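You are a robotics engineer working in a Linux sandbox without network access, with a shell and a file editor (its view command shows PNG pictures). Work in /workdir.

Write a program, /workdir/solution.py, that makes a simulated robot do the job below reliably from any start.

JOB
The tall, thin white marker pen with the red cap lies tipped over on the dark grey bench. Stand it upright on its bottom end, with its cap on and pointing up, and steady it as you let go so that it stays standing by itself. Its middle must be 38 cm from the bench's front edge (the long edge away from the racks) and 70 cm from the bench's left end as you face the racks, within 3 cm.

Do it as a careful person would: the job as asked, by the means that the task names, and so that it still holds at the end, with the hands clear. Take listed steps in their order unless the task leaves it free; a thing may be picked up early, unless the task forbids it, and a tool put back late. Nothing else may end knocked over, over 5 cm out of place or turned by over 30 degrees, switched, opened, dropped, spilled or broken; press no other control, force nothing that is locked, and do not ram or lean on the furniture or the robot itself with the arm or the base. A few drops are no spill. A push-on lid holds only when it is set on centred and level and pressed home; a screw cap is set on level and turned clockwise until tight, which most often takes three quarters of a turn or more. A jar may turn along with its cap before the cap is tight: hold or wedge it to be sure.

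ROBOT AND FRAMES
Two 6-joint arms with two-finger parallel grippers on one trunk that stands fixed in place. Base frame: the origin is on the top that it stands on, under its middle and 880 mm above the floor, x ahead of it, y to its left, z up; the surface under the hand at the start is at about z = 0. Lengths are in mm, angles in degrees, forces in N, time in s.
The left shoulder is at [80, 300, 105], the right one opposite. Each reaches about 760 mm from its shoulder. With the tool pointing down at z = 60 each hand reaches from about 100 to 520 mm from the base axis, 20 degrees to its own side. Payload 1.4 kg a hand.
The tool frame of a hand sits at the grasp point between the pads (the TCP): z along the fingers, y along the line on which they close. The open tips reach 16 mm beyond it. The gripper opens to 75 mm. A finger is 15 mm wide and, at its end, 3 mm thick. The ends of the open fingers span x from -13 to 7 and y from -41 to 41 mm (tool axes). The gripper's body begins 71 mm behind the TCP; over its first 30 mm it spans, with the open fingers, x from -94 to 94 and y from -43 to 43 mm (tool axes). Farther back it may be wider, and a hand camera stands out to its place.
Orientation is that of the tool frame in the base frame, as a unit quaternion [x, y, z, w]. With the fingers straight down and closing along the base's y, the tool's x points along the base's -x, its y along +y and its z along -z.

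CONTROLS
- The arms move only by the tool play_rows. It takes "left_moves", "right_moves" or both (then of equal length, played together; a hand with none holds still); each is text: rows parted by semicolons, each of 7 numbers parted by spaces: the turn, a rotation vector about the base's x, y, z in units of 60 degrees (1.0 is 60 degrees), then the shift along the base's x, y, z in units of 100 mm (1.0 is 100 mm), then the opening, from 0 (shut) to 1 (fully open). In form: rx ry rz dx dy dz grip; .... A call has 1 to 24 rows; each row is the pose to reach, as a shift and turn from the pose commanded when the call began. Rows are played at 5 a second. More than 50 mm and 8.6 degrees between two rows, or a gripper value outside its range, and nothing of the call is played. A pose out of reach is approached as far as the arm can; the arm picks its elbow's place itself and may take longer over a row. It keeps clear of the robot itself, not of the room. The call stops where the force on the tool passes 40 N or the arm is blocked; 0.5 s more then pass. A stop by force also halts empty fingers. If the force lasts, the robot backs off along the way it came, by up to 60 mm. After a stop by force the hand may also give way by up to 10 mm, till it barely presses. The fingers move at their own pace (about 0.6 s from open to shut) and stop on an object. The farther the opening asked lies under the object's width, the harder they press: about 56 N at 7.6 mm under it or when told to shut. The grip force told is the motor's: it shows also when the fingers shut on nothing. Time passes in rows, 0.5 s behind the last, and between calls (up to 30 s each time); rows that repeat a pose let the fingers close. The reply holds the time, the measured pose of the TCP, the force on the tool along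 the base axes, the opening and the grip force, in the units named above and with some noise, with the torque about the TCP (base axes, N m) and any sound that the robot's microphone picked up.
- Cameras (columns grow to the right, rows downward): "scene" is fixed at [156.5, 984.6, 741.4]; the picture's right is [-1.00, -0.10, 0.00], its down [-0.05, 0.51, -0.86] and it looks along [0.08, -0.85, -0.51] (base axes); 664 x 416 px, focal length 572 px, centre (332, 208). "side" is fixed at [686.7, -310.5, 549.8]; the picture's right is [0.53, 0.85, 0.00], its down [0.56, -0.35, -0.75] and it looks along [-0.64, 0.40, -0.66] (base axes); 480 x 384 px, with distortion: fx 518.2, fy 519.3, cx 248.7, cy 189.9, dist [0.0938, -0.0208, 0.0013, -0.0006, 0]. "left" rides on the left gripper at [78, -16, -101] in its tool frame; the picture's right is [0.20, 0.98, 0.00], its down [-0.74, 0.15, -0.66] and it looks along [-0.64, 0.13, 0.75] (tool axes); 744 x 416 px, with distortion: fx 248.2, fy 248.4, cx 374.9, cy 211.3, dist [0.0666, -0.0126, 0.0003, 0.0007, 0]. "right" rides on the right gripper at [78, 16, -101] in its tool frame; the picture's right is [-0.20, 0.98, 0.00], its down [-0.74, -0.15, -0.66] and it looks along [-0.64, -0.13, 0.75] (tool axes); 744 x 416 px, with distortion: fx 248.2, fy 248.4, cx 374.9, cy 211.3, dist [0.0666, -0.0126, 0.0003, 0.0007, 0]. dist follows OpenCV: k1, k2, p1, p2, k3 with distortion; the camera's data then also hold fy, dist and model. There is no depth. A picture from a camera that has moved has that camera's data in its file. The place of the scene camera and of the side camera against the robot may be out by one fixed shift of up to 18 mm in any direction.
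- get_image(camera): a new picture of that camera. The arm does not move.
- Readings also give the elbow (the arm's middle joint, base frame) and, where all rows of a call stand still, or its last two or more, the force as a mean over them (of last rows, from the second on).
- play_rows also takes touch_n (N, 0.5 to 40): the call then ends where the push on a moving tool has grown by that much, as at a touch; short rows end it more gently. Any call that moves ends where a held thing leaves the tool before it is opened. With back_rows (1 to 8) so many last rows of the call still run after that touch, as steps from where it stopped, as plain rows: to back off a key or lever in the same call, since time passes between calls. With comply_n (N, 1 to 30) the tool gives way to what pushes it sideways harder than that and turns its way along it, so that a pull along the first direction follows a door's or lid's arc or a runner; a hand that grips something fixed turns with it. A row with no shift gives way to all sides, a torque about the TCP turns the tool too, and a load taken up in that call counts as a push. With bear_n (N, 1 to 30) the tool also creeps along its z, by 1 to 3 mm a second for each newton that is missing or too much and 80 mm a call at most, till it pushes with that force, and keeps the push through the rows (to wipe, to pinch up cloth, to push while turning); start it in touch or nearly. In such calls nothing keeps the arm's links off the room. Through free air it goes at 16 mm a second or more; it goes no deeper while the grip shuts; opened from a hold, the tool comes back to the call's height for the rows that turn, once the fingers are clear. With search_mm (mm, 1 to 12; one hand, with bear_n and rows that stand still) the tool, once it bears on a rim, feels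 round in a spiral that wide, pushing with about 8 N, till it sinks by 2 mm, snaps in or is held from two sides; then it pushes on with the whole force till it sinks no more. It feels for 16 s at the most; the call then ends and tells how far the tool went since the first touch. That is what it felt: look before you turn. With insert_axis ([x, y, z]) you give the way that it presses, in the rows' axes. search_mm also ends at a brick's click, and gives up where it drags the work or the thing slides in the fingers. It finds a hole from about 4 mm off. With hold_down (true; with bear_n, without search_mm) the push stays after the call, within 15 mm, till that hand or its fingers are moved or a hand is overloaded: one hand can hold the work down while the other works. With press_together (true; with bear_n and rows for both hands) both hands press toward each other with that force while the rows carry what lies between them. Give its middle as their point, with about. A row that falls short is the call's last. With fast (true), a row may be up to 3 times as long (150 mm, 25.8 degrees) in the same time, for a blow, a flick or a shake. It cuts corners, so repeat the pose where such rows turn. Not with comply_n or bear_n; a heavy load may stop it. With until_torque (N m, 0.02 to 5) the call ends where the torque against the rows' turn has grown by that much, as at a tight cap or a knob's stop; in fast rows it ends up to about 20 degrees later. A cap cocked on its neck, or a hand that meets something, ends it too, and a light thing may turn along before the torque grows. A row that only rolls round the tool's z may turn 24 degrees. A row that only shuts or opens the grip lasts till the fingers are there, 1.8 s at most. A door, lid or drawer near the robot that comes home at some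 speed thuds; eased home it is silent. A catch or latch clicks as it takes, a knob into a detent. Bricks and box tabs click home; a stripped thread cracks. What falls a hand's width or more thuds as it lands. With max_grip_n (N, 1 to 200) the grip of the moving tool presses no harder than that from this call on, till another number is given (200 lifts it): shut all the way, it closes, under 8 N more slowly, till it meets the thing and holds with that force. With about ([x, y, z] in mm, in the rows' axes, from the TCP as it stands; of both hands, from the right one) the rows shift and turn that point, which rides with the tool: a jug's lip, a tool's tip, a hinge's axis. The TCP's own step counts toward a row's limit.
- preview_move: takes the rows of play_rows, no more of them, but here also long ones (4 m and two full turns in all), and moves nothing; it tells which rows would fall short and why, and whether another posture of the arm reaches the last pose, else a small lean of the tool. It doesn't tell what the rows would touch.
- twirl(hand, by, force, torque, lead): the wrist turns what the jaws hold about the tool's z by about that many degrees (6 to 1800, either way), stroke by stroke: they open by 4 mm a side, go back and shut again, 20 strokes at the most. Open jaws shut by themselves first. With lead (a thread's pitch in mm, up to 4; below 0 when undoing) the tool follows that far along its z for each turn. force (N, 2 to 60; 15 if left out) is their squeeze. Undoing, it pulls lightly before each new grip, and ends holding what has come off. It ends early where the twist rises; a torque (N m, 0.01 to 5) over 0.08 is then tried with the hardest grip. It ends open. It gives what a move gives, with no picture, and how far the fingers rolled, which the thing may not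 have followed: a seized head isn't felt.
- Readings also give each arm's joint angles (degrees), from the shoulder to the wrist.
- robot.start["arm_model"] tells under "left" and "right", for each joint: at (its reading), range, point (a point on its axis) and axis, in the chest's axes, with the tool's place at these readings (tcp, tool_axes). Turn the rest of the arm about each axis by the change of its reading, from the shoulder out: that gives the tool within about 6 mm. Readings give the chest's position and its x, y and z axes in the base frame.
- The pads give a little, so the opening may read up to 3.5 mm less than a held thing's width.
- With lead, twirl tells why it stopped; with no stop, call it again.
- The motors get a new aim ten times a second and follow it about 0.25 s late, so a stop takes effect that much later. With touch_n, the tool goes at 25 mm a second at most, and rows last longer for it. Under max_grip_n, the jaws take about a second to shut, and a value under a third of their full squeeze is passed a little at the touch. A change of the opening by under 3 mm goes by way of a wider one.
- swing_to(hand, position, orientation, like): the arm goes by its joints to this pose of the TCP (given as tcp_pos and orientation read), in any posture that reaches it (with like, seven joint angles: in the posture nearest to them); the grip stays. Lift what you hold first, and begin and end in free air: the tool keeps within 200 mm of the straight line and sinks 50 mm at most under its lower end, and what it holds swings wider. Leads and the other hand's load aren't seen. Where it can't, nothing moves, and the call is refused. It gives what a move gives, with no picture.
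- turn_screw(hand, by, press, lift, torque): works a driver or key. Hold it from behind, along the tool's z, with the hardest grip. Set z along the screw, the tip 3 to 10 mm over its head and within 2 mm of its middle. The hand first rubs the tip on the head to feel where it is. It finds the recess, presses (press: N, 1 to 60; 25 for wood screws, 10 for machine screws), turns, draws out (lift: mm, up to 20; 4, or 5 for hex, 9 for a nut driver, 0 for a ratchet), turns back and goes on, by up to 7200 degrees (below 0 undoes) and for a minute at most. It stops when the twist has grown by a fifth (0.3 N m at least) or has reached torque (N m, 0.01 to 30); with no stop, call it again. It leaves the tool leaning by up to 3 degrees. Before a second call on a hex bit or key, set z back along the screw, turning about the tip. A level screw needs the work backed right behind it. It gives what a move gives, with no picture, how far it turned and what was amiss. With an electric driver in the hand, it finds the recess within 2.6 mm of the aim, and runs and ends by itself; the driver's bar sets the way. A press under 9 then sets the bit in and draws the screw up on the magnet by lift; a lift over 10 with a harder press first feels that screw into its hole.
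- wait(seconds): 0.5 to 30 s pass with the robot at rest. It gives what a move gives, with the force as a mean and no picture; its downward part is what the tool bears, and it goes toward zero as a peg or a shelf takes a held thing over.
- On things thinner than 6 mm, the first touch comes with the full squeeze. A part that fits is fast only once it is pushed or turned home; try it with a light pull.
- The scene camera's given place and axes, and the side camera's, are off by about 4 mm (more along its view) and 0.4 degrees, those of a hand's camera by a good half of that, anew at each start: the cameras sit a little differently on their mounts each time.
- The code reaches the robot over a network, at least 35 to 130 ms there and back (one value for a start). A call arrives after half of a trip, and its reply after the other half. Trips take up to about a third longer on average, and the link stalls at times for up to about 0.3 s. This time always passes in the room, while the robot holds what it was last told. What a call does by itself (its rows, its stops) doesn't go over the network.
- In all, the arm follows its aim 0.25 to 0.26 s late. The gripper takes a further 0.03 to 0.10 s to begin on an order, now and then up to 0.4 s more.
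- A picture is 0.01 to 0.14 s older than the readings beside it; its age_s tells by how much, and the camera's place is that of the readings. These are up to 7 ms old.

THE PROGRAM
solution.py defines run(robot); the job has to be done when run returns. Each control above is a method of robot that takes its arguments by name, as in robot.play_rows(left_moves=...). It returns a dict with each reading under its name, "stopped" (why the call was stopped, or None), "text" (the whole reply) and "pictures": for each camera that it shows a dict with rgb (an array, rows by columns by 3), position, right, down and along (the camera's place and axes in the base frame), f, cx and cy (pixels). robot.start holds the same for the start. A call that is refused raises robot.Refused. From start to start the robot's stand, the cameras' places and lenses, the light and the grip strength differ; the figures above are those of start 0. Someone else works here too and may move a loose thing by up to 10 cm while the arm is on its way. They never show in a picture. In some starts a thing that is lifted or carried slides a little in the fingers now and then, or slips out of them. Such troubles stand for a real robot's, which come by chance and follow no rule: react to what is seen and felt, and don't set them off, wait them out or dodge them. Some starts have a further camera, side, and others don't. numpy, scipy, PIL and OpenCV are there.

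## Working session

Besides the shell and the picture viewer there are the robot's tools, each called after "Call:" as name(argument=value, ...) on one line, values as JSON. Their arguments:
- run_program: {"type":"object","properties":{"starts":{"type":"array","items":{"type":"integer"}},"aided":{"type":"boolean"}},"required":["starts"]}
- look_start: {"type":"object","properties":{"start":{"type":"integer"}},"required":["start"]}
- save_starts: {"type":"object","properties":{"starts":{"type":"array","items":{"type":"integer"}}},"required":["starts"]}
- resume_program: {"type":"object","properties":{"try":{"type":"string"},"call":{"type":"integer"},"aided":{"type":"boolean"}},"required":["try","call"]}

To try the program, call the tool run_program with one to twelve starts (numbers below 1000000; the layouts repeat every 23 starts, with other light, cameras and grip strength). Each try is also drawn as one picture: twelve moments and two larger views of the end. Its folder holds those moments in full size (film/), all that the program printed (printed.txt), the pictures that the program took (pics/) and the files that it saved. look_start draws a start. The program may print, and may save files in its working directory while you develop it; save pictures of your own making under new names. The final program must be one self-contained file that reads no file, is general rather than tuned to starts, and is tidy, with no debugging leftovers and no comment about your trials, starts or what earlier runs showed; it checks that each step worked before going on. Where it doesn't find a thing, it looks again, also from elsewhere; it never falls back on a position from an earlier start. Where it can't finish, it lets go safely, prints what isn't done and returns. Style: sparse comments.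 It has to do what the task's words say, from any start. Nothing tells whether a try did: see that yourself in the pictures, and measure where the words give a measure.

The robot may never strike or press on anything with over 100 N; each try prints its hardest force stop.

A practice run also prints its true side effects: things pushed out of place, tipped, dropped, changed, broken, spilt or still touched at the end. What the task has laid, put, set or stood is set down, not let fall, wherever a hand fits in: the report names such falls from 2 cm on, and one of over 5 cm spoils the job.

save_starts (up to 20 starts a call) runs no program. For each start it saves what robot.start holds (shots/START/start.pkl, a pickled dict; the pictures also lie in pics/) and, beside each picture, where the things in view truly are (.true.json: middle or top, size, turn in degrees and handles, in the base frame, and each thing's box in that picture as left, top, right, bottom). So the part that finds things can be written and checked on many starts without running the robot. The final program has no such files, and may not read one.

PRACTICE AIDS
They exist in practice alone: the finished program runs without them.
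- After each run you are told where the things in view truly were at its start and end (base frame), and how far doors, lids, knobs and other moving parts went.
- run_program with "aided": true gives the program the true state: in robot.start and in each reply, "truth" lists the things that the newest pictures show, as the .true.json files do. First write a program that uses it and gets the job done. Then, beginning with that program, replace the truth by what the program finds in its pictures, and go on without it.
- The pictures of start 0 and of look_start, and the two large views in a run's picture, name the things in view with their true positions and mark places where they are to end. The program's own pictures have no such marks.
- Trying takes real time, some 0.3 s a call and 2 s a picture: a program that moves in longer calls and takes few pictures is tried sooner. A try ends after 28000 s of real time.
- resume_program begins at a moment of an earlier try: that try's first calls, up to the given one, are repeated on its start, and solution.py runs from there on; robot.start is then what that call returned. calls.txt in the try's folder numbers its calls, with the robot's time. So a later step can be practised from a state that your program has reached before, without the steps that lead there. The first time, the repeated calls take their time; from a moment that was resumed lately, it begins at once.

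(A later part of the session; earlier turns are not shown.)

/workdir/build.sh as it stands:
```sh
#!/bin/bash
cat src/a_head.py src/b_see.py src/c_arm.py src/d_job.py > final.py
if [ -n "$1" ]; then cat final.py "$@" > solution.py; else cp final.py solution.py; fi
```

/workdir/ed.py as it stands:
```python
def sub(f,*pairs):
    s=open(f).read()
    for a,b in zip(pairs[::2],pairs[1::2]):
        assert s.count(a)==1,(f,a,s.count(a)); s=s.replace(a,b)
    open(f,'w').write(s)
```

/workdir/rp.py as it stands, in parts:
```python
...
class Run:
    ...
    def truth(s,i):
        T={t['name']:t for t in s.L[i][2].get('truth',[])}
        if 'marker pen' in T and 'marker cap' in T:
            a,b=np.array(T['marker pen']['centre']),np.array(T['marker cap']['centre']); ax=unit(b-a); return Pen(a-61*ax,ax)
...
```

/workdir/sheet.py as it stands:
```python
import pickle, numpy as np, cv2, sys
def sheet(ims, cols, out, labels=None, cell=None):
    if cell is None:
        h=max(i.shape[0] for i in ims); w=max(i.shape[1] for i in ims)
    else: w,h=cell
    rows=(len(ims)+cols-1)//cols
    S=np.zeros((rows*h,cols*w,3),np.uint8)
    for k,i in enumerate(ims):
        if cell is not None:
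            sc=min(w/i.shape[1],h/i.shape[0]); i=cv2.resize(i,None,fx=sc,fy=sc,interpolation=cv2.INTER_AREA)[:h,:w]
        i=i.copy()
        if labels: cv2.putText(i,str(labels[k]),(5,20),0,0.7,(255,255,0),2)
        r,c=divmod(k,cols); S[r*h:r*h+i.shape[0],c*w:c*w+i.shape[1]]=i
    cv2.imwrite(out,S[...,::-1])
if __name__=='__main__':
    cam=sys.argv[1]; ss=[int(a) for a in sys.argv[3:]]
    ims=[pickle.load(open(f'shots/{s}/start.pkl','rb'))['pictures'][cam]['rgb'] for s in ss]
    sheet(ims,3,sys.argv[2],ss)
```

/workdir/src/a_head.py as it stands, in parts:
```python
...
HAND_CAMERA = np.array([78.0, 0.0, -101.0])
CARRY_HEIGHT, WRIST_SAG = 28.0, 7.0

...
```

Call:
run_program(starts=[18,19,20,21,22,23,25,27,28,29,30,31], aided=true)

```text
start 18: the program ran to its end; ended at 75 s after 52 calls; force stops 0; side effects: none; picture: runs/013_start18/film.png
truly, at the start (base frame, mm): marker pen middle [281.0, -40.0, 9.0], turned -90.0 degrees; pricing bench top [226.0, 60.0, 0.0], turned -90.0 degrees; bottle cap middle [399.0, -411.0, 197.0], turned -85.0 degrees; ink pad middle [434.0, -260.0, 6.0], turned -90.0 degrees; toilet cleaner bottle middle [400.0, -422.0, 94.0], turned -85.0 degrees; ink pad lid middle [509.0, -260.0, 12.0], turned to 175.0 degrees (shut 0.0, open 175.0); stock card middle [300.0, -250.0, 0.0], turned -93.0 degrees; bathroom cleaner bottle middle [200.0, -430.0, 115.0], turned -97.0 degrees; rubber stamp middle [180.0, -290.0, 39.0], turned -90.0 degrees; bottle cap middle [200.0, -430.0, 217.0], turned -97.0 degrees; marker cap middle [333.0, -41.0, 9.0], turned -90.0 degrees; toilet cleaner bottle middle [385.0, -562.0, 94.0], turned -100.0 degrees; price list middle [455.0, -40.0, 0.0]; bottle cap middle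 [527.0, -557.0, 197.0], turned -102.0 degrees; dented toilet cleaner bottle middle [525.0, -567.0, 94.0], turned -102.0 degrees; bathroom cleaner bottle middle [210.0, -560.0, 115.0], turned -78.0 degrees
truly, at the end (base frame, mm): marker pen middle [253.0, 58.0, 61.0], turned 48.0 degrees; pricing bench top [226.0, 60.0, 0.0], turned -90.0 degrees; bottle cap middle [351.0, 545.0, 251.0], turned -96.0 degrees; rubber stamp middle [180.0, -290.0, 39.0], turned -90.0 degrees; surface cleaner bottle middle [350.0, 535.0, 131.0], turned -96.0 degrees; marker cap middle [253.0, 58.0, 113.0], turned 48.0 degrees; stock card middle [300.0, -250.0, 0.0], turned -93.0 degrees; bottle cap middle [200.0, -430.0, 217.0], turned -97.0 degrees; sponge middle [190.0, 540.0, 16.0]; bathroom cleaner bottle middle [200.0, -430.0, 115.0], turned -97.0 degrees; bottle cap middle [399.0, -411.0, 197.0], turned -85.0 degrees; ink pad middle [434.0, -260.0, 6.0], turned -90.0 degrees; toilet cleaner bottle middle [400.0, -422.0, 94.0], turned -85.0 degrees; price list middle [455.0, -40.0, 0.0]; spray bottle middle [190.0, 685.0, 135.0], turned -90.0 degrees; bottle cap middle [363.0, 699.0, 249.0], turned -82.0 degrees
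truly, parts that move: ink pad lid turns from 0 (shut) to 175 (open) degrees: 175 at the start, 175 to 175 on the way, 175 at the end; pen drawer slides from 0 (shut) to 320 (open) mm: 0 at the start, 0 to 0 on the way, 0 at the end; brush drawer slides from 0 (shut) to 320 (open) mm: 0 at the start, 0 to 0 on the way, 0 at the end; card drawer slides from 0 (shut) to 320 (open) mm: 0 at the start, 0 to 0 on the way, 0 at the end; spray bottle trigger turns from 0 (shut) to 20 (open) degrees: -0 at the start, -0 to -0 on the way, -0 at the end
The pen stands upright, about 4 mm from its place.

start 19: the program ran to its end; ended at 73 s after 50 calls; force stops 0; side effects: none; picture: runs/013_start19/film.png
truly, at the start (base frame, mm): marker pen middle [281.0, -40.0, 9.0], turned -90.0 degrees; pricing bench top [226.0, 60.0, 0.0], turned -90.0 degrees; bottle cap middle [399.0, -411.0, 197.0], turned -85.0 degrees; toilet cleaner bottle middle [400.0, -422.0, 94.0], turned -85.0 degrees; ink pad middle [434.0, -260.0, 6.0], turned -90.0 degrees; ink pad lid middle [509.0, -260.0, 12.0], turned to 175.0 degrees (shut 0.0, open 175.0); stock card middle [300.0, -250.0, 0.0], turned -93.0 degrees; bathroom cleaner bottle middle [200.0, -430.0, 115.0], turned -97.0 degrees; rubber stamp middle [180.0, -290.0, 39.0], turned -90.0 degrees; marker cap middle [333.0, -41.0, 9.0], turned -90.0 degrees; bottle cap middle [200.0, -430.0, 217.0], turned -97.0 degrees; bottle cap middle [386.0, -552.0, 197.0], turned -100.0 degrees; toilet cleaner bottle middle [385.0, -562.0, 94.0], turned -100.0 degrees; price list middle [455.0, -40.0, 0.0]; bottle cap middle [527.0, -557.0, 197.0], turned -102.0 degrees; dented toilet cleaner bottle middle [525.0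, -567.0, 94.0], turned -102.0 degrees
truly, at the end (base frame, mm): marker pen middle [251.0, 63.0, 61.0], turned 87.0 degrees; pricing bench top [226.0, 60.0, 0.0], turned -90.0 degrees; bottle cap middle [351.0, 545.0, 251.0], turned -96.0 degrees; surface cleaner bottle middle [350.0, 535.0, 131.0], turned -96.0 degrees; rubber stamp middle [180.0, -290.0, 39.0], turned -90.0 degrees; marker cap middle [251.0, 63.0, 113.0], turned 87.0 degrees; stock card middle [300.0, -250.0, 0.0], turned -93.0 degrees; bottle cap middle [200.0, -430.0, 217.0], turned -97.0 degrees; sponge middle [190.0, 540.0, 16.0]; bathroom cleaner bottle middle [200.0, -430.0, 115.0], turned -97.0 degrees; bottle cap middle [399.0, -411.0, 197.0], turned -85.0 degrees; ink pad middle [434.0, -260.0, 6.0], turned -90.0 degrees; price list middle [455.0, -40.0, 0.0]; spray bottle middle [190.0, 685.0, 135.0], turned -90.0 degrees; bottle cap middle [363.0, 699.0, 249.0], turned -82.0 degrees; toilet cleaner bottle middle [400.0, -422.0, 94.0], turned -85.0 degrees
truly, parts that move: ink pad lid turns from 0 (shut) to 175 (open) degrees: 175 at the start, 175 to 175 on the way, 175 at the end; pen drawer slides from 0 (shut) to 320 (open) mm: 0 at the start, 0 to 0 on the way, 0 at the end; card drawer slides from 0 (shut) to 320 (open) mm: 0 at the start, 0 to 0 on the way, 0 at the end; spray bottle trigger turns from 0 (shut) to 20 (open) degrees: -0 at the start, -0 to -0 on the way, -0 at the end
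The pen stands upright, about 4 mm from its place.

start 20: the program ran to its end; ended at 79 s after 55 calls; force stops 0; side effects: none; picture: runs/013_start20/film.png
truly, at the start (base frame, mm): marker pen middle [281.0, -40.0, 9.0], turned -90.0 degrees; pricing bench top [226.0, 60.0, 0.0], turned -90.0 degrees; bottle cap middle [399.0, -411.0, 197.0], turned -85.0 degrees; toilet cleaner bottle middle [400.0, -422.0, 94.0], turned -85.0 degrees; ink pad middle [434.0, -260.0, 6.0], turned -90.0 degrees; ink pad lid middle [509.0, -260.0, 12.0], turned to 175.0 degrees (shut 0.0, open 175.0); stock card middle [300.0, -250.0, 0.0], turned -93.0 degrees; bathroom cleaner bottle middle [200.0, -430.0, 115.0], turned -97.0 degrees; rubber stamp middle [180.0, -290.0, 39.0], turned -90.0 degrees; bottle cap middle [200.0, -430.0, 217.0], turned -97.0 degrees; bottle cap middle [386.0, -552.0, 197.0], turned -100.0 degrees; marker cap middle [333.0, -41.0, 9.0], turned -90.0 degrees; toilet cleaner bottle middle [385.0, -562.0, 94.0], turned -100.0 degrees; price list middle [455.0, -40.0, 0.0]; bottle cap middle [527.0, -557.0, 197.0], turned -102.0 degrees; dented toilet cleaner bottle middle [525.0, -567.0, 94.0], turned -102.0 degrees
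truly, at the end (base frame, mm): marker pen middle [248.0, 62.0, 61.0], turned 48.0 degrees; pricing bench top [226.0, 60.0, 0.0], turned -90.0 degrees; bottle cap middle [351.0, 545.0, 251.0], turned -96.0 degrees; surface cleaner bottle middle [350.0, 535.0, 131.0], turned -96.0 degrees; rubber stamp middle [180.0, -290.0, 39.0], turned -90.0 degrees; marker cap middle [248.0, 62.0, 113.0], turned 48.0 degrees; stock card middle [300.0, -250.0, 0.0], turned -93.0 degrees; bottle cap middle [200.0, -430.0, 217.0], turned -97.0 degrees; sponge middle [190.0, 540.0, 16.0]; bathroom cleaner bottle middle [200.0, -430.0, 115.0], turned -97.0 degrees; bottle cap middle [399.0, -411.0, 197.0], turned -85.0 degrees; ink pad middle [434.0, -260.0, 6.0], turned -90.0 degrees; price list middle [455.0, -40.0, 0.0]; spray bottle middle [190.0, 685.0, 135.0], turned -90.0 degrees; toilet cleaner bottle middle [400.0, -422.0, 94.0], turned -85.0 degrees; floor cleaner bottle middle [365.0, 685.0, 131.0], turned -82.0 degrees
truly, parts that move: ink pad lid turns from 0 (shut) to 175 (open) degrees: 175 at the start, 175 to 175 on the way, 175 at the end; pen drawer slides from 0 (shut) to 320 (open) mm: 0 at the start, 0 to 0 on the way, 0 at the end; spray bottle trigger turns from 0 (shut) to 20 (open) degrees: -0 at the start, -0 to -0 on the way, -0 at the end; card drawer slides from 0 (shut) to 320 (open) mm: 0 at the start, 0 to 0 on the way, 0 at the end
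The pen stands upright, about 7 mm from its place.

start 21: the program ran to its end; ended at 76 s after 52 calls; force stops 0; side effects: none; picture: runs/013_start21/film.png
truly, at the start (base frame, mm): marker pen middle [281.0, -40.0, 9.0], turned -90.0 degrees; pricing bench top [226.0, 60.0, 0.0], turned -90.0 degrees; bottle cap middle [399.0, -411.0, 197.0], turned -85.0 degrees; toilet cleaner bottle middle [400.0, -422.0, 94.0], turned -85.0 degrees; ink pad middle [434.0, -260.0, 6.0], turned -90.0 degrees; ink pad lid middle [509.0, -260.0, 12.0], turned to 175.0 degrees (shut 0.0, open 175.0); stock card middle [300.0, -250.0, 0.0], turned -93.0 degrees; bathroom cleaner bottle middle [200.0, -430.0, 115.0], turned -97.0 degrees; rubber stamp middle [180.0, -290.0, 39.0], turned -90.0 degrees; marker cap middle [333.0, -41.0, 9.0], turned -90.0 degrees; bottle cap middle [200.0, -430.0, 217.0], turned -97.0 degrees; bottle cap middle [386.0, -552.0, 197.0], turned -100.0 degrees; toilet cleaner bottle middle [385.0, -562.0, 94.0], turned -100.0 degrees; price list middle [455.0, -40.0, 0.0]; bottle cap middle [527.0, -557.0, 197.0], turned -102.0 degrees; dented toilet cleaner bottle middle [525.0, -567.0, 94.0], turned -102.0 degrees
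truly, at the end (base frame, mm): marker pen middle [246.0, 64.0, 61.0], turned 32.0 degrees; pricing bench top [226.0, 60.0, 0.0], turned -90.0 degrees; bottle cap middle [351.0, 545.0, 251.0], turned -96.0 degrees; surface cleaner bottle middle [350.0, 535.0, 131.0], turned -96.0 degrees; rubber stamp middle [180.0, -290.0, 39.0], turned -90.0 degrees; marker cap middle [246.0, 64.0, 113.0], turned 32.0 degrees; stock card middle [300.0, -250.0, 0.0], turned -93.0 degrees; bottle cap middle [200.0, -430.0, 217.0], turned -97.0 degrees; sponge middle [190.0, 540.0, 16.0]; bathroom cleaner bottle middle [200.0, -430.0, 115.0], turned -97.0 degrees; bottle cap middle [399.0, -411.0, 197.0], turned -85.0 degrees; ink pad middle [434.0, -260.0, 6.0], turned -90.0 degrees; spray bottle middle [190.0, 685.0, 135.0], turned -90.0 degrees; price list middle [455.0, -40.0, 0.0]; toilet cleaner bottle middle [400.0, -422.0, 94.0], turned -85.0 degrees; floor cleaner bottle middle [365.0, 685.0, 131.0], turned -82.0 degrees
truly, parts that move: ink pad lid turns from 0 (shut) to 175 (open) degrees: 175 at the start, 175 to 175 on the way, 175 at the end; pen drawer slides from 0 (shut) to 320 (open) mm: 0 at the start, 0 to 0 on the way, 0 at the end; card drawer slides from 0 (shut) to 320 (open) mm: 0 at the start, 0 to 0 on the way, 0 at the end; spray bottle trigger turns from 0 (shut) to 20 (open) degrees: -0 at the start, -0 to -0 on the way, -0 at the end
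The pen stands upright, about 5 mm from its place.

start 22: the program ran to its end; ended at 79 s after 57 calls; force stops 0; side effects: none; picture: runs/013_start22/film.png
truly, at the start (base frame, mm): marker pen middle [281.0, -41.0, 9.0], turned -90.0 degrees; pricing bench top [227.0, 60.0, 0.0], turned -90.0 degrees; marker cap middle [333.0, -41.0, 9.0], turned -90.0 degrees; stock card middle [300.0, -250.0, 0.0], turned -93.0 degrees; rubber stamp middle [180.0, -290.0, 39.0], turned -90.0 degrees; price list middle [455.0, -40.0, 0.0]; ink pad middle [434.0, -260.0, 6.0], turned -90.0 degrees; bottle cap middle [200.0, -430.0, 217.0], turned -97.0 degrees; bathroom cleaner bottle middle [200.0, -430.0, 115.0], turned -97.0 degrees; bottle cap middle [399.0, -412.0, 197.0], turned -85.0 degrees; ink pad lid middle [509.0, -260.0, 12.0], turned to 175.0 degrees (shut 0.0, open 175.0); toilet cleaner bottle middle [400.0, -422.0, 94.0], turned -85.0 degrees; surface cleaner bottle middle [350.0, 535.0, 131.0], turned -96.0 degrees
truly, at the end (base frame, mm): marker pen middle [256.0, 60.0, 61.0], turned 49.0 degrees; pricing bench top [227.0, 60.0, 0.0], turned -90.0 degrees; bottle cap middle [351.0, 545.0, 251.0], turned -96.0 degrees; surface cleaner bottle middle [350.0, 535.0, 131.0], turned -96.0 degrees; rubber stamp middle [180.0, -290.0, 39.0], turned -90.0 degrees; marker cap middle [256.0, 60.0, 113.0], turned 49.0 degrees; stock card middle [300.0, -250.0, 0.0], turned -93.0 degrees; bottle cap middle [200.0, -430.0, 217.0], turned -97.0 degrees; sponge middle [190.0, 540.0, 16.0]; bathroom cleaner bottle middle [200.0, -430.0, 115.0], turned -97.0 degrees; bottle cap middle [399.0, -412.0, 197.0], turned -85.0 degrees;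 ink pad middle [434.0, -260.0, 6.0], turned -90.0 degrees; spray bottle middle [190.0, 685.0, 135.0], turned -90.0 degrees; price list middle [455.0, -40.0, 0.0]; toilet cleaner bottle middle [400.0, -422.0, 94.0], turned -85.0 degrees; spray bottle trigger middle [190.0, 722.0, 225.0], turned to -0.0 degrees (shut 0.0, open 20.0)
truly, parts that move: ink pad lid turns from 0 (shut) to 175 (open) degrees: 175 at the start, 175 to 175 on the way, 175 at the end; brush drawer slides from 0 (shut) to 320 (open) mm: 0 at the start, 0 to 0 on the way, 0 at the end; spray bottle trigger turns from 0 (shut) to 20 (open) degrees: -0 at the start, -0 to -0 on the way, -0 at the end
The pen stands upright, about 2 mm from its place.

start 23: the program ran to its end; ended at 79 s after 52 calls; force stops 0; side effects: none; picture: runs/013_start23/film.png
truly, at the start (base frame, mm): marker pen middle [331.0, -91.0, 9.0], turned -90.0 degrees; pricing bench top [277.0, 10.0, 0.0], turned -90.0 degrees; surface cleaner bottle middle [400.0, 485.0, 131.0], turned -96.0 degrees; rubber stamp middle [230.0, -340.0, 39.0], turned -90.0 degrees; stock card middle [350.0, -300.0, 0.0], turned -93.0 degrees; marker cap middle [383.0, -91.0, 9.0], turned -90.0 degrees; sponge middle [240.0, 490.0, 16.0]; ink pad middle [484.0, -310.0, 6.0], turned -90.0 degrees; bathroom cleaner bottle middle [250.0, -480.0, 115.0], turned -97.0 degrees; price list middle [505.0, -90.0, 0.0]; bottle cap middle [449.0, -462.0, 197.0], turned -85.0 degrees; bathroom cleaner bottle middle [724.0, 228.0, 115.0], turned -90.0 degrees; floor cleaner bottle middle [415.0, 635.0, 131.0], turned -82.0 degrees; bottle cap middle [724.0, 228.0, 217.0], turned -90.0 degrees; toilet cleaner bottle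 middle [450.0, -472.0, 94.0], turned -85.0 degrees; ink pad lid middle [559.0, -310.0, 12.0], turned to 175.0 degrees (shut 0.0, open 175.0)
truly, at the end (base frame, mm): marker pen middle [299.0, 12.0, 61.0], turned 30.0 degrees; pricing bench top [277.0, 10.0, 0.0], turned -90.0 degrees; bottle cap middle [401.0, 495.0, 251.0], turned -96.0 degrees; marker cap middle [299.0, 12.0, 113.0], turned 30.0 degrees; surface cleaner bottle middle [400.0, 485.0, 131.0], turned -96.0 degrees; sponge middle [240.0, 490.0, 16.0]; rubber stamp middle [230.0, -340.0, 39.0], turned -90.0 degrees; stock card middle [350.0, -300.0, 0.0], turned -93.0 degrees; spray bottle middle [240.0, 635.0, 135.0], turned -90.0 degrees; bottle cap middle [250.0, -480.0, 217.0], turned -97.0 degrees; bottle cap middle [413.0, 649.0, 249.0], turned -82.0 degrees; floor cleaner bottle middle [415.0, 635.0, 131.0], turned -82.0 degrees; bathroom cleaner bottle middle [250.0, -480.0, 115.0], turned -97.0 degrees; price list middle [505.0, -90.0, 0.0]; ink pad middle [484.0, -310.0, 6.0], turned -90.0 degrees; bottle cap middle [449.0, -462.0, 197.0], turned -85.0 degrees
truly, parts that move: ink pad lid turns from 0 (shut) to 175 (open) degrees: 175 at the start, 175 to 175 on the way, 175 at the end; spray bottle trigger turns from 0 (shut) to 20 (open) degrees: -0 at the start, -0 to -0 on the way, -0 at the end
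The pen stands upright, about 5 mm from its place.

start 25: the program ran to its end; ended at 105 s after 78 calls; force stops 0; side effects: none; picture: runs/013_start25/film.png
truly, at the start (base frame, mm): marker pen middle [281.0, -40.0, 9.0], turned -90.0 degrees; pricing bench top [226.0, 60.0, 0.0], turned -90.0 degrees; bottle cap middle [399.0, -411.0, 197.0], turned -85.0 degrees; ink pad middle [434.0, -260.0, 6.0], turned -90.0 degrees; toilet cleaner bottle middle [400.0, -422.0, 94.0], turned -85.0 degrees; ink pad lid middle [509.0, -260.0, 12.0], turned to 175.0 degrees (shut 0.0, open 175.0); stock card middle [300.0, -250.0, 0.0], turned -93.0 degrees; bathroom cleaner bottle middle [200.0, -430.0, 115.0], turned -97.0 degrees; rubber stamp middle [180.0, -290.0, 39.0], turned -90.0 degrees; marker cap middle [333.0, -41.0, 9.0], turned -90.0 degrees; bottle cap middle [200.0, -430.0, 217.0], turned -97.0 degrees; bottle cap middle [386.0, -552.0, 197.0], turned -100.0 degrees; toilet cleaner bottle middle [385.0, -562.0, 94.0], turned -100.0 degrees; price list middle [455.0, -40.0, 0.0]; bottle cap middle [527.0, -557.0, 197.0], turned -102.0 degrees; dented toilet cleaner bottle middle [525.0, -567.0, 94.0], turned -102.0 degrees
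truly, at the end (base frame, mm): marker pen middle [252.0, 58.0, 61.0], turned 41.0 degrees; pricing bench top [226.0, 60.0, 0.0], turned -90.0 degrees; bottle cap middle [351.0, 545.0, 251.0], turned -96.0 degrees; rubber stamp middle [180.0, -290.0, 39.0], turned -90.0 degrees; surface cleaner bottle middle [350.0, 535.0, 131.0], turned -96.0 degrees; marker cap middle [252.0, 58.0, 113.0], turned 41.0 degrees; stock card middle [300.0, -250.0, 0.0], turned -93.0 degrees; bottle cap middle [200.0, -430.0, 217.0], turned -97.0 degrees; sponge middle [190.0, 540.0, 16.0]; bathroom cleaner bottle middle [200.0, -430.0, 115.0], turned -97.0 degrees; bottle cap middle [399.0, -411.0, 197.0], turned -85.0 degrees; ink pad middle [434.0, -260.0, 6.0], turned -90.0 degrees; price list middle [455.0, -40.0, 0.0]; toilet cleaner bottle middle [400.0, -422.0, 94.0], turned -85.0 degrees; spray bottle middle [190.0, 685.0, 135.0], turned -90.0 degrees; bottle cap middle [363.0, 699.0, 249.0], turned -82.0 degrees
truly, parts that move: ink pad lid turns from 0 (shut) to 175 (open) degrees: 175 at the start, 175 to 175 on the way, 175 at the end; pen drawer slides from 0 (shut) to 320 (open) mm: 0 at the start, 0 to 0 on the way, 0 at the end; card drawer slides from 0 (shut) to 320 (open) mm: 0 at the start, 0 to 0 on the way, 0 at the end; spray bottle trigger turns from 0 (shut) to 20 (open) degrees: -0 at the start, -0 to -0 on the way, -0 at the end
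Trying again: stopped in row 4 (right hand): the held thing left the tool; the commanded pose is now the measured one.
The pen stands upright, about 4 mm from its place.

start 27: the program ran to its end; ended at 81 s after 54 calls; force stops 0; side effects: none; picture: runs/013_start27/film.png
truly, at the start (base frame, mm): marker pen middle [281.0, 10.0, 9.0], turned -90.0 degrees; pricing bench top [226.0, 110.0, 0.0], turned -90.0 degrees; ink pad middle [434.0, -210.0, 6.0], turned -90.0 degrees; bottle cap middle [399.0, -361.0, 197.0], turned -85.0 degrees; stock card middle [300.0, -200.0, 0.0], turned -93.0 degrees; toilet cleaner bottle middle [400.0, -372.0, 94.0], turned -85.0 degrees; ink pad lid middle [509.0, -210.0, 12.0], turned to 175.0 degrees (shut 0.0, open 175.0); rubber stamp middle [180.0, -240.0, 39.0], turned -90.0 degrees; bathroom cleaner bottle middle [200.0, -380.0, 115.0], turned -97.0 degrees; marker cap middle [333.0, 9.0, 9.0], turned -90.0 degrees; bottle cap middle [200.0, -380.0, 217.0], turned -97.0 degrees; price list middle [455.0, 10.0, 0.0]; bottle cap middle [386.0, -502.0, 197.0], turned -100.0 degrees; toilet cleaner bottle middle [385.0, -512.0, 94.0], turned -100.0 degrees; bottle cap middle [527.0, -507.0, 197.0], turned -102.0 degrees; dented toilet cleaner bottle middle [525.0, -517.0, 94.0], turned -102.0 degrees
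truly, at the end (base frame, mm): marker pen middle [252.0, 109.0, 61.0], turned 49.0 degrees; pricing bench top [226.0, 110.0, 0.0], turned -90.0 degrees; rubber stamp middle [180.0, -240.0, 39.0], turned -90.0 degrees; bottle cap middle [200.0, -380.0, 217.0], turned -97.0 degrees; stock card middle [300.0, -200.0, 0.0], turned -93.0 degrees; bottle cap middle [351.0, 595.0, 251.0], turned -96.0 degrees; bathroom cleaner bottle middle [200.0, -380.0, 115.0], turned -97.0 degrees; marker cap middle [252.0, 109.0, 113.0], turned 49.0 degrees; surface cleaner bottle middle [350.0, 585.0, 131.0], turned -96.0 degrees; bottle cap middle [399.0, -361.0, 197.0], turned -85.0 degrees; sponge middle [190.0, 590.0, 16.0]; ink pad middle [434.0, -210.0, 6.0], turned -90.0 degrees; toilet cleaner bottle middle [400.0, -372.0, 94.0], turned -85.0 degrees; bottle cap middle [210.0, -510.0, 217.0], turned -78.0 degrees; price list middle [455.0, 10.0, 0.0]; bathroom cleaner bottle middle [210.0, -510.0, 115.0], turned -78.0 degrees
truly, parts that move: ink pad lid turns from 0 (shut) to 175 (open) degrees: 175 at the start, 175 to 175 on the way, 175 at the end; pen drawer slides from 0 (shut) to 320 (open) mm: 0 at the start, 0 to 0 on the way, 0 at the end; card drawer slides from 0 (shut) to 320 (open) mm: 0 at the start, 0 to 0 on the way, 0 at the end; spray bottle trigger turns from 0 (shut) to 20 (open) degrees: -0 at the start, -0 to -0 on the way, -0 at the end
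The pen stands upright, about 6 mm from its place.

start 28: the program ran to its end; ended at 77 s after 50 calls; force stops 0; side effects: none; picture: runs/013_start28/film.png
truly, at the start (base frame, mm): marker pen middle [281.0, -40.0, 9.0], turned -90.0 degrees; pricing bench top [226.0, 60.0, 0.0], turned -90.0 degrees; bottle cap middle [399.0, -411.0, 197.0], turned -85.0 degrees; toilet cleaner bottle middle [400.0, -422.0, 94.0], turned -85.0 degrees; ink pad middle [434.0, -260.0, 6.0], turned -90.0 degrees; ink pad lid middle [509.0, -260.0, 12.0], turned to 175.0 degrees (shut 0.0, open 175.0); stock card middle [300.0, -250.0, 0.0], turned -93.0 degrees; bathroom cleaner bottle middle [200.0, -430.0, 115.0], turned -97.0 degrees; rubber stamp middle [180.0, -290.0, 39.0], turned -90.0 degrees; bottle cap middle [200.0, -430.0, 217.0], turned -97.0 degrees; bottle cap middle [386.0, -552.0, 197.0], turned -100.0 degrees; toilet cleaner bottle middle [385.0, -562.0, 94.0], turned -100.0 degrees; marker cap middle [333.0, -41.0, 9.0], turned -90.0 degrees; price list middle [455.0, -40.0, 0.0]; bottle cap middle [527.0, -557.0, 197.0], turned -102.0 degrees; dented toilet cleaner bottle middle [525.0, -567.0, 94.0], turned -102.0 degrees
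truly, at the end (base frame, mm): marker pen middle [246.0, 57.0, 61.0], turned 76.0 degrees; pricing bench top [226.0, 60.0, 0.0], turned -90.0 degrees; bottle cap middle [351.0, 545.0, 251.0], turned -96.0 degrees; surface cleaner bottle middle [350.0, 535.0, 131.0], turned -96.0 degrees; rubber stamp middle [180.0, -290.0, 39.0], turned -90.0 degrees; marker cap middle [246.0, 57.0, 113.0], turned 76.0 degrees; stock card middle [300.0, -250.0, 0.0], turned -93.0 degrees; bottle cap middle [200.0, -430.0, 217.0], turned -97.0 degrees; sponge middle [190.0, 540.0, 16.0]; bathroom cleaner bottle middle [200.0, -430.0, 115.0], turned -97.0 degrees; bottle cap middle [399.0, -411.0, 197.0], turned -85.0 degrees; ink pad middle [434.0, -260.0, 6.0], turned -90.0 degrees; toilet cleaner bottle middle [400.0, -422.0, 94.0], turned -85.0 degrees; spray bottle middle [190.0, 685.0, 135.0], turned -90.0 degrees; price list middle [455.0, -40.0, 0.0]; bottle cap middle [363.0, 699.0, 249.0], turned -82.0 degrees
truly, parts that move: ink pad lid turns from 0 (shut) to 175 (open) degrees: 175 at the start, 175 to 175 on the way, 175 at the end; pen drawer slides from 0 (shut) to 320 (open) mm: 0 at the start, 0 to 0 on the way, 0 at the end; spray bottle trigger turns from 0 (shut) to 20 (open) degrees: -0 at the start, -0 to -0 on the way, -0 at the end; card drawer slides from 0 (shut) to 320 (open) mm: 0 at the start, 0 to 0 on the way, 0 at the end
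The pen stands upright, about 6 mm from its place.

start 29: the program ran to its end; ended at 75 s after 52 calls; force stops 0; side effects: none; picture: runs/013_start29/film.png
truly, at the start (base frame, mm): marker pen middle [331.0, -91.0, 9.0], turned -90.0 degrees; pricing bench top [277.0, 10.0, 0.0], turned -90.0 degrees; surface cleaner bottle middle [400.0, 485.0, 131.0], turned -96.0 degrees; marker cap middle [383.0, -91.0, 9.0], turned -90.0 degrees; bottle cap middle [401.0, 495.0, 251.0], turned -96.0 degrees; rubber stamp middle [230.0, -340.0, 39.0], turned -90.0 degrees; stock card middle [350.0, -300.0, 0.0], turned -93.0 degrees; sponge middle [240.0, 490.0, 16.0]; price list middle [505.0, -90.0, 0.0]; bathroom cleaner bottle middle [724.0, 228.0, 115.0], turned -90.0 degrees; floor cleaner bottle middle [415.0, 635.0, 131.0], turned -82.0 degrees; bottle cap middle [724.0, 228.0, 217.0], turned -90.0 degrees; ink pad middle [484.0, -310.0, 6.0], turned -90.0 degrees; bottle cap middle [250.0, -480.0, 217.0], turned -97.0 degrees; bathroom cleaner bottle middle [250.0, -480.0, 115.0], turned -97.0 degrees; bathroom cleaner bottle middle [730.0, 441.0, 115.0], turned -86.0 degrees
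truly, at the end (base frame, mm): marker pen middle [302.0, 6.0, 61.0], turned 32.0 degrees; pricing bench top [277.0, 10.0, 0.0], turned -90.0 degrees; bottle cap middle [401.0, 495.0, 251.0], turned -96.0 degrees; marker cap middle [302.0, 6.0, 113.0], turned 32.0 degrees; surface cleaner bottle middle [400.0, 485.0, 131.0], turned -96.0 degrees; sponge middle [240.0, 490.0, 16.0]; rubber stamp middle [230.0, -340.0, 39.0], turned -90.0 degrees; stock card middle [350.0, -300.0, 0.0], turned -93.0 degrees; spray bottle middle [240.0, 635.0, 135.0], turned -90.0 degrees; bottle cap middle [250.0, -480.0, 217.0], turned -97.0 degrees; bottle cap middle [413.0, 649.0, 249.0], turned -82.0 degrees; bathroom cleaner bottle middle [250.0, -480.0, 115.0], turned -97.0 degrees; floor cleaner bottle middle [415.0, 635.0, 131.0], turned -82.0 degrees; ink pad middle [484.0, -310.0, 6.0], turned -90.0 degrees; price list middle [505.0, -90.0, 0.0]; bottle cap middle [449.0, -462.0, 197.0], turned -85.0 degrees
truly, parts that move: ink pad lid turns from 0 (shut) to 175 (open) degrees: 175 at the start, 175 to 175 on the way, 175 at the end; card drawer slides from 0 (shut) to 320 (open) mm: 0 at the start, 0 to 0 on the way, 0 at the end; spray bottle trigger turns from 0 (shut) to 20 (open) degrees: -0 at the start, -0 to -0 on the way, -0 at the end
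The pen stands upright, about 6 mm from its place.

start 30: the program ran to its end; ended at 83 s after 62 calls; force stops 0; side effects: none; picture: runs/013_start30/film.png
truly, at the start (base frame, mm): marker pen middle [281.0, 10.0, 9.0], turned -90.0 degrees; pricing bench top [226.0, 110.0, 0.0], turned -90.0 degrees; ink pad middle [434.0, -210.0, 6.0], turned -90.0 degrees; bottle cap middle [399.0, -361.0, 197.0], turned -85.0 degrees; toilet cleaner bottle middle [400.0, -372.0, 94.0], turned -85.0 degrees; stock card middle [300.0, -200.0, 0.0], turned -93.0 degrees; ink pad lid middle [509.0, -210.0, 12.0], turned to 175.0 degrees (shut 0.0, open 175.0); rubber stamp middle [180.0, -240.0, 39.0], turned -90.0 degrees; marker cap middle [333.0, 9.0, 9.0], turned -90.0 degrees; bathroom cleaner bottle middle [200.0, -380.0, 115.0], turned -97.0 degrees; bottle cap middle [200.0, -380.0, 217.0], turned -97.0 degrees; price list middle [455.0, 10.0, 0.0]; bottle cap middle [386.0, -502.0, 197.0], turned -100.0 degrees; toilet cleaner bottle middle [385.0, -512.0, 94.0], turned -100.0 degrees; bottle cap middle [527.0, -507.0, 197.0], turned -102.0 degrees; dented toilet cleaner bottle middle [525.0, -517.0, 94.0], turned -102.0 degrees
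truly, at the end (base frame, mm): marker pen middle [249.0, 110.0, 61.0], turned 53.0 degrees; pricing bench top [226.0, 110.0, 0.0], turned -90.0 degrees; rubber stamp middle [180.0, -240.0, 39.0], turned -90.0 degrees; bottle cap middle [200.0, -380.0, 217.0], turned -97.0 degrees; stock card middle [300.0, -200.0, 0.0], turned -93.0 degrees; bathroom cleaner bottle middle [200.0, -380.0, 115.0], turned -97.0 degrees; bottle cap middle [351.0, 595.0, 251.0], turned -96.0 degrees; marker cap middle [249.0, 110.0, 113.0], turned 53.0 degrees; bottle cap middle [399.0, -361.0, 197.0], turned -85.0 degrees; surface cleaner bottle middle [350.0, 585.0, 131.0], turned -96.0 degrees; toilet cleaner bottle middle [400.0, -372.0, 94.0], turned -85.0 degrees; ink pad middle [434.0, -210.0, 6.0], turned -90.0 degrees; sponge middle [190.0, 590.0, 16.0]; bottle cap middle [210.0, -510.0, 217.0], turned -78.0 degrees; bathroom cleaner bottle middle [210.0, -510.0, 115.0], turned -78.0 degrees; ink pad lid middle [509.0, -210.0, 12.0], turned to 175.0 degrees (shut 0.0, open 175.0)
truly, parts that move: ink pad lid turns from 0 (shut) to 175 (open) degrees: 175 at the start, 175 to 175 on the way, 175 at the end; pen drawer slides from 0 (shut) to 320 (open) mm: 0 at the start, 0 to 0 on the way, 0 at the end; card drawer slides from 0 (shut) to 320 (open) mm: 0 at the start, 0 to 0 on the way, 0 at the end; spray bottle trigger turns from 0 (shut) to 20 (open) degrees: -0 at the start, -0 to -0 on the way, -0 at the end
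The pen stands upright, about 3 mm from its place.

start 31: the program ran to its end; ended at 90 s after 68 calls; force stops 0; side effects: none; picture: runs/013_start31/film.png
truly, at the start (base frame, mm): marker pen middle [281.0, -41.0, 9.0], turned -90.0 degrees; pricing bench top [227.0, 60.0, 0.0], turned -90.0 degrees; marker cap middle [333.0, -41.0, 9.0], turned -90.0 degrees; stock card middle [300.0, -250.0, 0.0], turned -93.0 degrees; rubber stamp middle [180.0, -290.0, 39.0], turned -90.0 degrees; price list middle [455.0, -40.0, 0.0]; ink pad middle [434.0, -260.0, 6.0], turned -90.0 degrees; bathroom cleaner bottle middle [200.0, -430.0, 115.0], turned -97.0 degrees; bottle cap middle [399.0, -412.0, 197.0], turned -85.0 degrees; ink pad lid middle [509.0, -260.0, 12.0], turned to 175.0 degrees (shut 0.0, open 175.0); toilet cleaner bottle middle [400.0, -422.0, 94.0], turned -85.0 degrees; pen drawer middle [17.0, 60.0, -116.0], slid to 0.0 (shut 0.0, open 320.0); surface cleaner bottle middle [350.0, 535.0, 131.0], turned -96.0 degrees; bottle cap middle [351.0, 545.0, 251.0], turned -96.0 degrees; sponge middle [190.0, 540.0, 16.0]; bottle cap middle [700.0, -145.0, 197.0], turned -74.0 degrees
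truly, at the end (base frame, mm): marker pen middle [251.0, 56.0, 61.0], turned 49.0 degrees; pricing bench top [227.0, 60.0, 0.0], turned -90.0 degrees; bottle cap middle [351.0, 545.0, 251.0], turned -96.0 degrees; rubber stamp middle [180.0, -290.0, 39.0], turned -90.0 degrees; surface cleaner bottle middle [350.0, 535.0, 131.0], turned -96.0 degrees; marker cap middle [251.0, 56.0, 113.0], turned 49.0 degrees; stock card middle [300.0, -250.0, 0.0], turned -93.0 degrees; sponge middle [190.0, 540.0, 16.0]; bathroom cleaner bottle middle [200.0, -430.0, 115.0], turned -97.0 degrees; bottle cap middle [399.0, -412.0, 197.0], turned -85.0 degrees; ink pad middle [434.0, -260.0, 6.0], turned -90.0 degrees; toilet cleaner bottle middle [400.0, -422.0, 94.0], turned -85.0 degrees; price list middle [455.0, -40.0, 0.0]; spray bottle middle [190.0, 685.0, 135.0], turned -90.0 degrees; bottle cap middle [363.0, 699.0, 249.0], turned -82.0 degrees; floor cleaner bottle middle [365.0, 685.0, 131.0], turned -82.0 degrees
truly, parts that move: ink pad lid turns from 0 (shut) to 175 (open) degrees: 175 at the start, 175 to 175 on the way, 175 at the end; pen drawer slides from 0 (shut) to 320 (open) mm: 0 at the start, 0 to 0 on the way, 0 at the end; spray bottle trigger turns from 0 (shut) to 20 (open) degrees: -0 at the start, -0 to -0 on the way, -0 at the end; card drawer slides from 0 (shut) to 320 (open) mm: 0 at the start, 0 to 0 on the way, 0 at the end
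The pen stands upright, about 5 mm from its place.
```

```bash
cd /workdir; cut -c1-170 runs/013_start31/notes.txt; for d in runs/013_*; do echo $d $(grep -A3 turn_upright $d/notes.txt | grep held_pen | head -1 | sed 's/.*TRUE//') '| last:' $(grep held_pen $d/notes.txt | tail -1 | sed 's/ m 0.00//; s/.*ax \(.*\) fix/\1 fix/'); done
```

```text
8 find_goal [245.8  60.6   0. ] yaw 2.3
10   see left None
10 locate foot [222.  -36.1   8.9] ax [57.3 -0.5 -0. ] m 0.99 TRUE foot [220. -41.   9.] ax [57.3  0.   0. ] tilt 90 low -2.0
12   see right foot [213.6 -20.2  13.9] ax [57.1 -2.3  3.5] m 1.00
14   see right foot [212.4 -24.4  12. ] ax [57.1 -2.3  3.5] m 1.00
32 feel 35.4 [-0.4 -1.3 -1.9 -1.  -1.7 -1.7 -2.1 -1.3 -2.1 -0.8 -0.8 -1.8 -0.7  0.  -0.2  0.5]
34 pick [('foot [97.5 -0.  36.2] ax [-53.6  -0.  -20.3] m 0.00', 17.3)]
36 turn_upright [246.9  59.7 137.2]
38 held_pen foot [257.6  53.9  17.1] ax [ 0.7  6.7 56.9] m 0.00 tilt 6.8 fix True TRUE foot [259.8  44.9  11.4] ax [ 1.1  6.7 56.9] tilt 6 low 10.0
39 straighten [234.1  54.5 132.7]
41 held_pen foot [246.5  63.9  13.7] ax [-0.3 -0.1 57.3] m 0.00 tilt 0.3 fix True TRUE foot [250.  53.   6.] ax [ 0.   0.  57.3] tilt 0 low 5.0
49 feel 132.7 [-0.7 -1.4 -1.7 -2.  -0.2 -0.3  0.3  0.5]
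51 held_pen foot [247.3  67.2   8.9] ax [-0.7 -1.1 57.3] m 0.00 tilt 1.3 fix True TRUE foot [250.   56.2   0. ] ax [ 0.  -1.1 57.3] tilt 1 low 0.0
55 feel 127.2 [-0.4 -0.3  0.1  0.6]
57 held_pen foot [248.   68.9   9.2] ax [-0.9 -1.5 57.3] m 0.00 tilt 1.8 fix True TRUE foot [252.2  57.2   0. ] ax [-1.1 -1.1 57.3] tilt 2 low 0.0
58 straighten [234.9  58.7 126.9]
60 held_pen foot [247.   66.3   8.9] ax [-0.   0.6 57.3] m 0.00 tilt 0.6 fix True TRUE foot [251.  56.   0.] ax [ 0.   0.  57.3] tilt 0 low 0.0
67 locate foot [250.6  60.6   0. ] ax [ 0.   0.  57.3] m 0.94 TRUE foot [251.  56.   0.] ax [ 0.   0.  57.3] tilt 0 low 0.0
runs/013_start18 foot [263.3 42.2 14.3] ax [-2.2 5.5 57. ] tilt 6 low 14.0 | last: [-0.9 -0.5 57.3] tilt 1.0 fix True TRUE foot [253.2 59.2 1. ] ax [-1.1 -1.1 57.3] tilt 1 low 0.0
runs/013_start19 foot [251.2 63.2 40. ] ax [-1.1 -1.1 57.3] tilt 1 low 40.0 | last: [-1.1 -0.5 57.3] tilt 1.2 fix True TRUE foot [251.2 63. 1. ] ax [-1.1 0. 57.3] tilt 1 low 1.0
runs/013_start20 foot [231. 59.8 35. ] ax [ 0. 1.1 57.3] tilt 1 low 34.0 | last: [-0.6 -0.9 57.3] tilt 1.0 fix True TRUE foot [247. 62.2 0. ] ax [ 0. -1.1 57.3] tilt 1 low 0.0
runs/013_start21 foot [234.2 63. 41. ] ax [-1.1 0. 57.3] tilt 1 low 41.0 | last: [-1.1 -0.7 57.3] tilt 1.3 fix True TRUE foot [245. 63.2 0. ] ax [ 0. -1.1 57.3] tilt 2 low 0.0
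runs/013_start22 foot [269.2 57.8 35. ] ax [-1.1 1.1 57.3] tilt 1 low 35.0 | last: [-0.8 -0.8 57.3] tilt 1.1 fix True TRUE foot [256.2 60.2 0. ] ax [-1.1 -1.1 57.3] tilt 1 low 0.0
runs/013_start23 foot [283.7 13. 36. ] ax [ 2.2 0. 57.3] tilt 2 low 35.0 | last: [-0.7 -0.3 57.3] tilt 0.8 fix True TRUE foot [299.2 13.2 2. ] ax [-1.1 -1.1 57.3] tilt 1 low 2.0
runs/013_start25 foot [255.2 47.3 25.2] ax [-1.1 4.4 57.1] tilt 5 low 24.0 | last: [-0.5 -1.2 57.3] tilt 1.3 fix True TRUE foot [253.2 57.2 0. ] ax [-1.1 -1.1 57.3] tilt 1 low 0.0
runs/013_start27 foot [258.5 116. 46.1] ax [-3.3 0. 57.2] tilt 3 low 46.0 | last: [-1.4 -0.3 57.3] tilt 1.5 fix True TRUE foot [252.2 110.2 0. ] ax [-1.1 -1.1 57.3] tilt 1 low 0.0
runs/013_start28 foot [250. 54.7 36. ] ax [ 0. 2.2 57.3] tilt 2 low 36.0 | last: [-1.2 -0.1 57.3] tilt 1.3 fix True TRUE foot [246.2 57. 0. ] ax [-1.1 0. 57.3] tilt 1 low 0.0
runs/013_start29 foot [301.9 -0.2 17.6] ax [ 7.6 1.1 56.8] tilt 7 low 16.0 | last: [-0.3 -0.4 57.3] tilt 0.5 fix True TRUE foot [301. 8.2 0. ] ax [ 0. -1.1 57.3] tilt 1 low 0.0
runs/013_start30 foot [255.7 96.3 16.2] ax [ 2.2 4.4 57.1] tilt 5 low 15.0 | last: [ 0. 0.3 57.3] tilt 0.3 fix True TRUE foot [247.8 110. 0. ] ax [ 1.1 0. 57.3] tilt 0 low 0.0
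runs/013_start31 foot [259.8 44.9 11.4] ax [ 1.1 6.7 56.9] tilt 6 low 10.0 | last: [-0. 0.6 57.3] tilt 0.6 fix True TRUE foot [251. 56. 0.] ax [ 0. 0. 57.3] tilt 0 low 0.0
```

View /workdir/runs/013_start31/film.png

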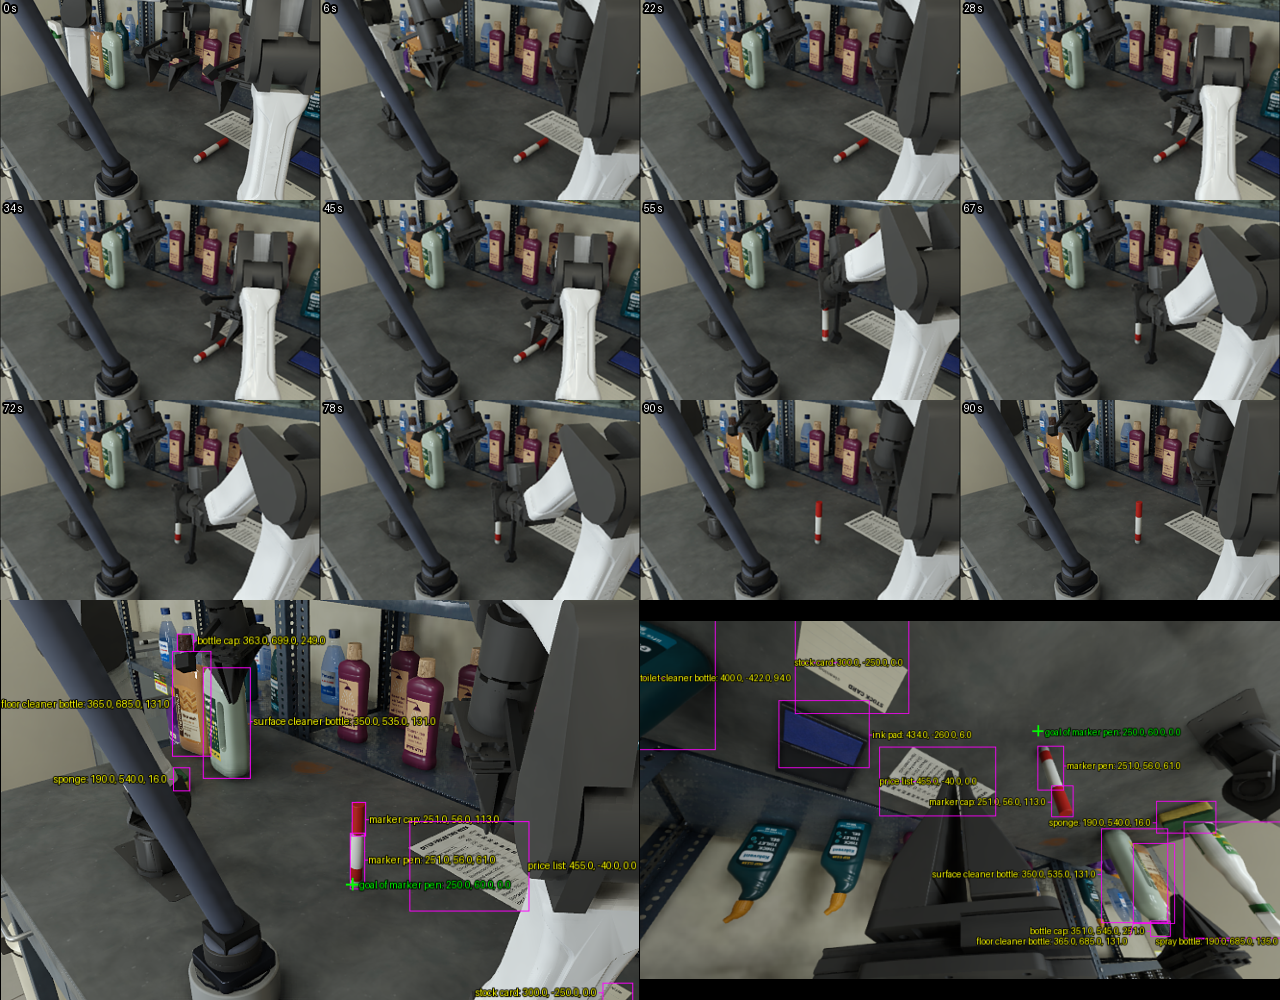

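```bash
cd /workdir; cat > t17.py <<'E'
from rp import *
mx=[];F=[];moved=[]
for path in sorted(glob.glob('runs/01*')+glob.glob('runs/009*')):
    R=Run(path); first=None
    for i,(n,k,d) in enumerate(R.L):
        if n=='play_rows':
            h='left' if 'left_moves' in k else 'right'
            rows=np.array([r.split() for r in k[h+'_moves'].split(';')],float); rows=np.vstack([np.zeros(7),rows])
            rot=Rotation.from_rotvec(np.radians(rows[:,:3]*60))
            mx.append((np.degrees((rot[1:]*rot[:-1].inv()).magnitude()).max(),100*np.linalg.norm(np.diff(rows[:,3:6],axis=0),axis=1).max()))
            F.append(np.linalg.norm(d[h+'_wrist_force']))
        elif n=='get_image' and i<16:
            t=R.truth(i)
            if t:
                first=first or t
                if np.linalg.norm(t.foot-first.foot)>5: moved.append((path,i))
mx=np.array(mx); print(len(mx),np.sort(mx[:,0])[-5:],np.sort(mx[:,1])[-5:],np.sort(F)[-8:],moved)
E
python t17.py; sed -i 's/CARRY_HEIGHT, WRIST_SAG = 28.0, 7.0/CARRY_HEIGHT, WRIST_SAG = 28.0, 4.0/' src/a_head.py; ./build.sh; python -m pyflakes solution.py 2>&1 | head; awk 'length>101' solution.py; grep -nE "open\(|pickle|truth|import" solution.py; python - <<'E'
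import re
s=open('/workdir/solution.py').read()
for n in set(re.findall(r'def (\w+)',s))|set(re.findall(r'\b[A-Z][A-Z_]{2,}\b',s)):
    if len(re.findall(r'\b'+n+r'\b',s))<2: print('once:',n)
E
```

```text
3299 [7.1  7.11 7.12 7.12 7.14] [31.9  31.9  31.91 31.95 32.01] [14.61 14.63 15.13 15.5  15.6  16.83 19.41 20.6 ] []
python3.13: No module named pyflakes
        """The pen in the right hand: the left camera gives one plane of its axis, the pads another."""
7:from contextlib import suppress
8:from dataclasses import dataclass, replace
9:from functools import partial
10:from itertools import product
12:import cv2
13:import numpy as np
14:from scipy.ndimage import gaussian_filter1d, map_coordinates
15:from scipy.spatial.transform import Rotation
once: LSD_REFINE_STD
```

```bash
cd /workdir; python - <<'E'
from ed import sub
sub('src/d_job.py','''"""The pen in the right hand: the left camera gives one plane of its axis, the pads another."""''','''"""The held pen: the left camera gives one plane of its axis, the pads another."""''')
E
./build.sh; python -c "import solution"; cmp final.py solution.py; md5sum solution.py
```

```text
2ca8379bd2a87c8f5ffc7b9224f42d1f  solution.py
```

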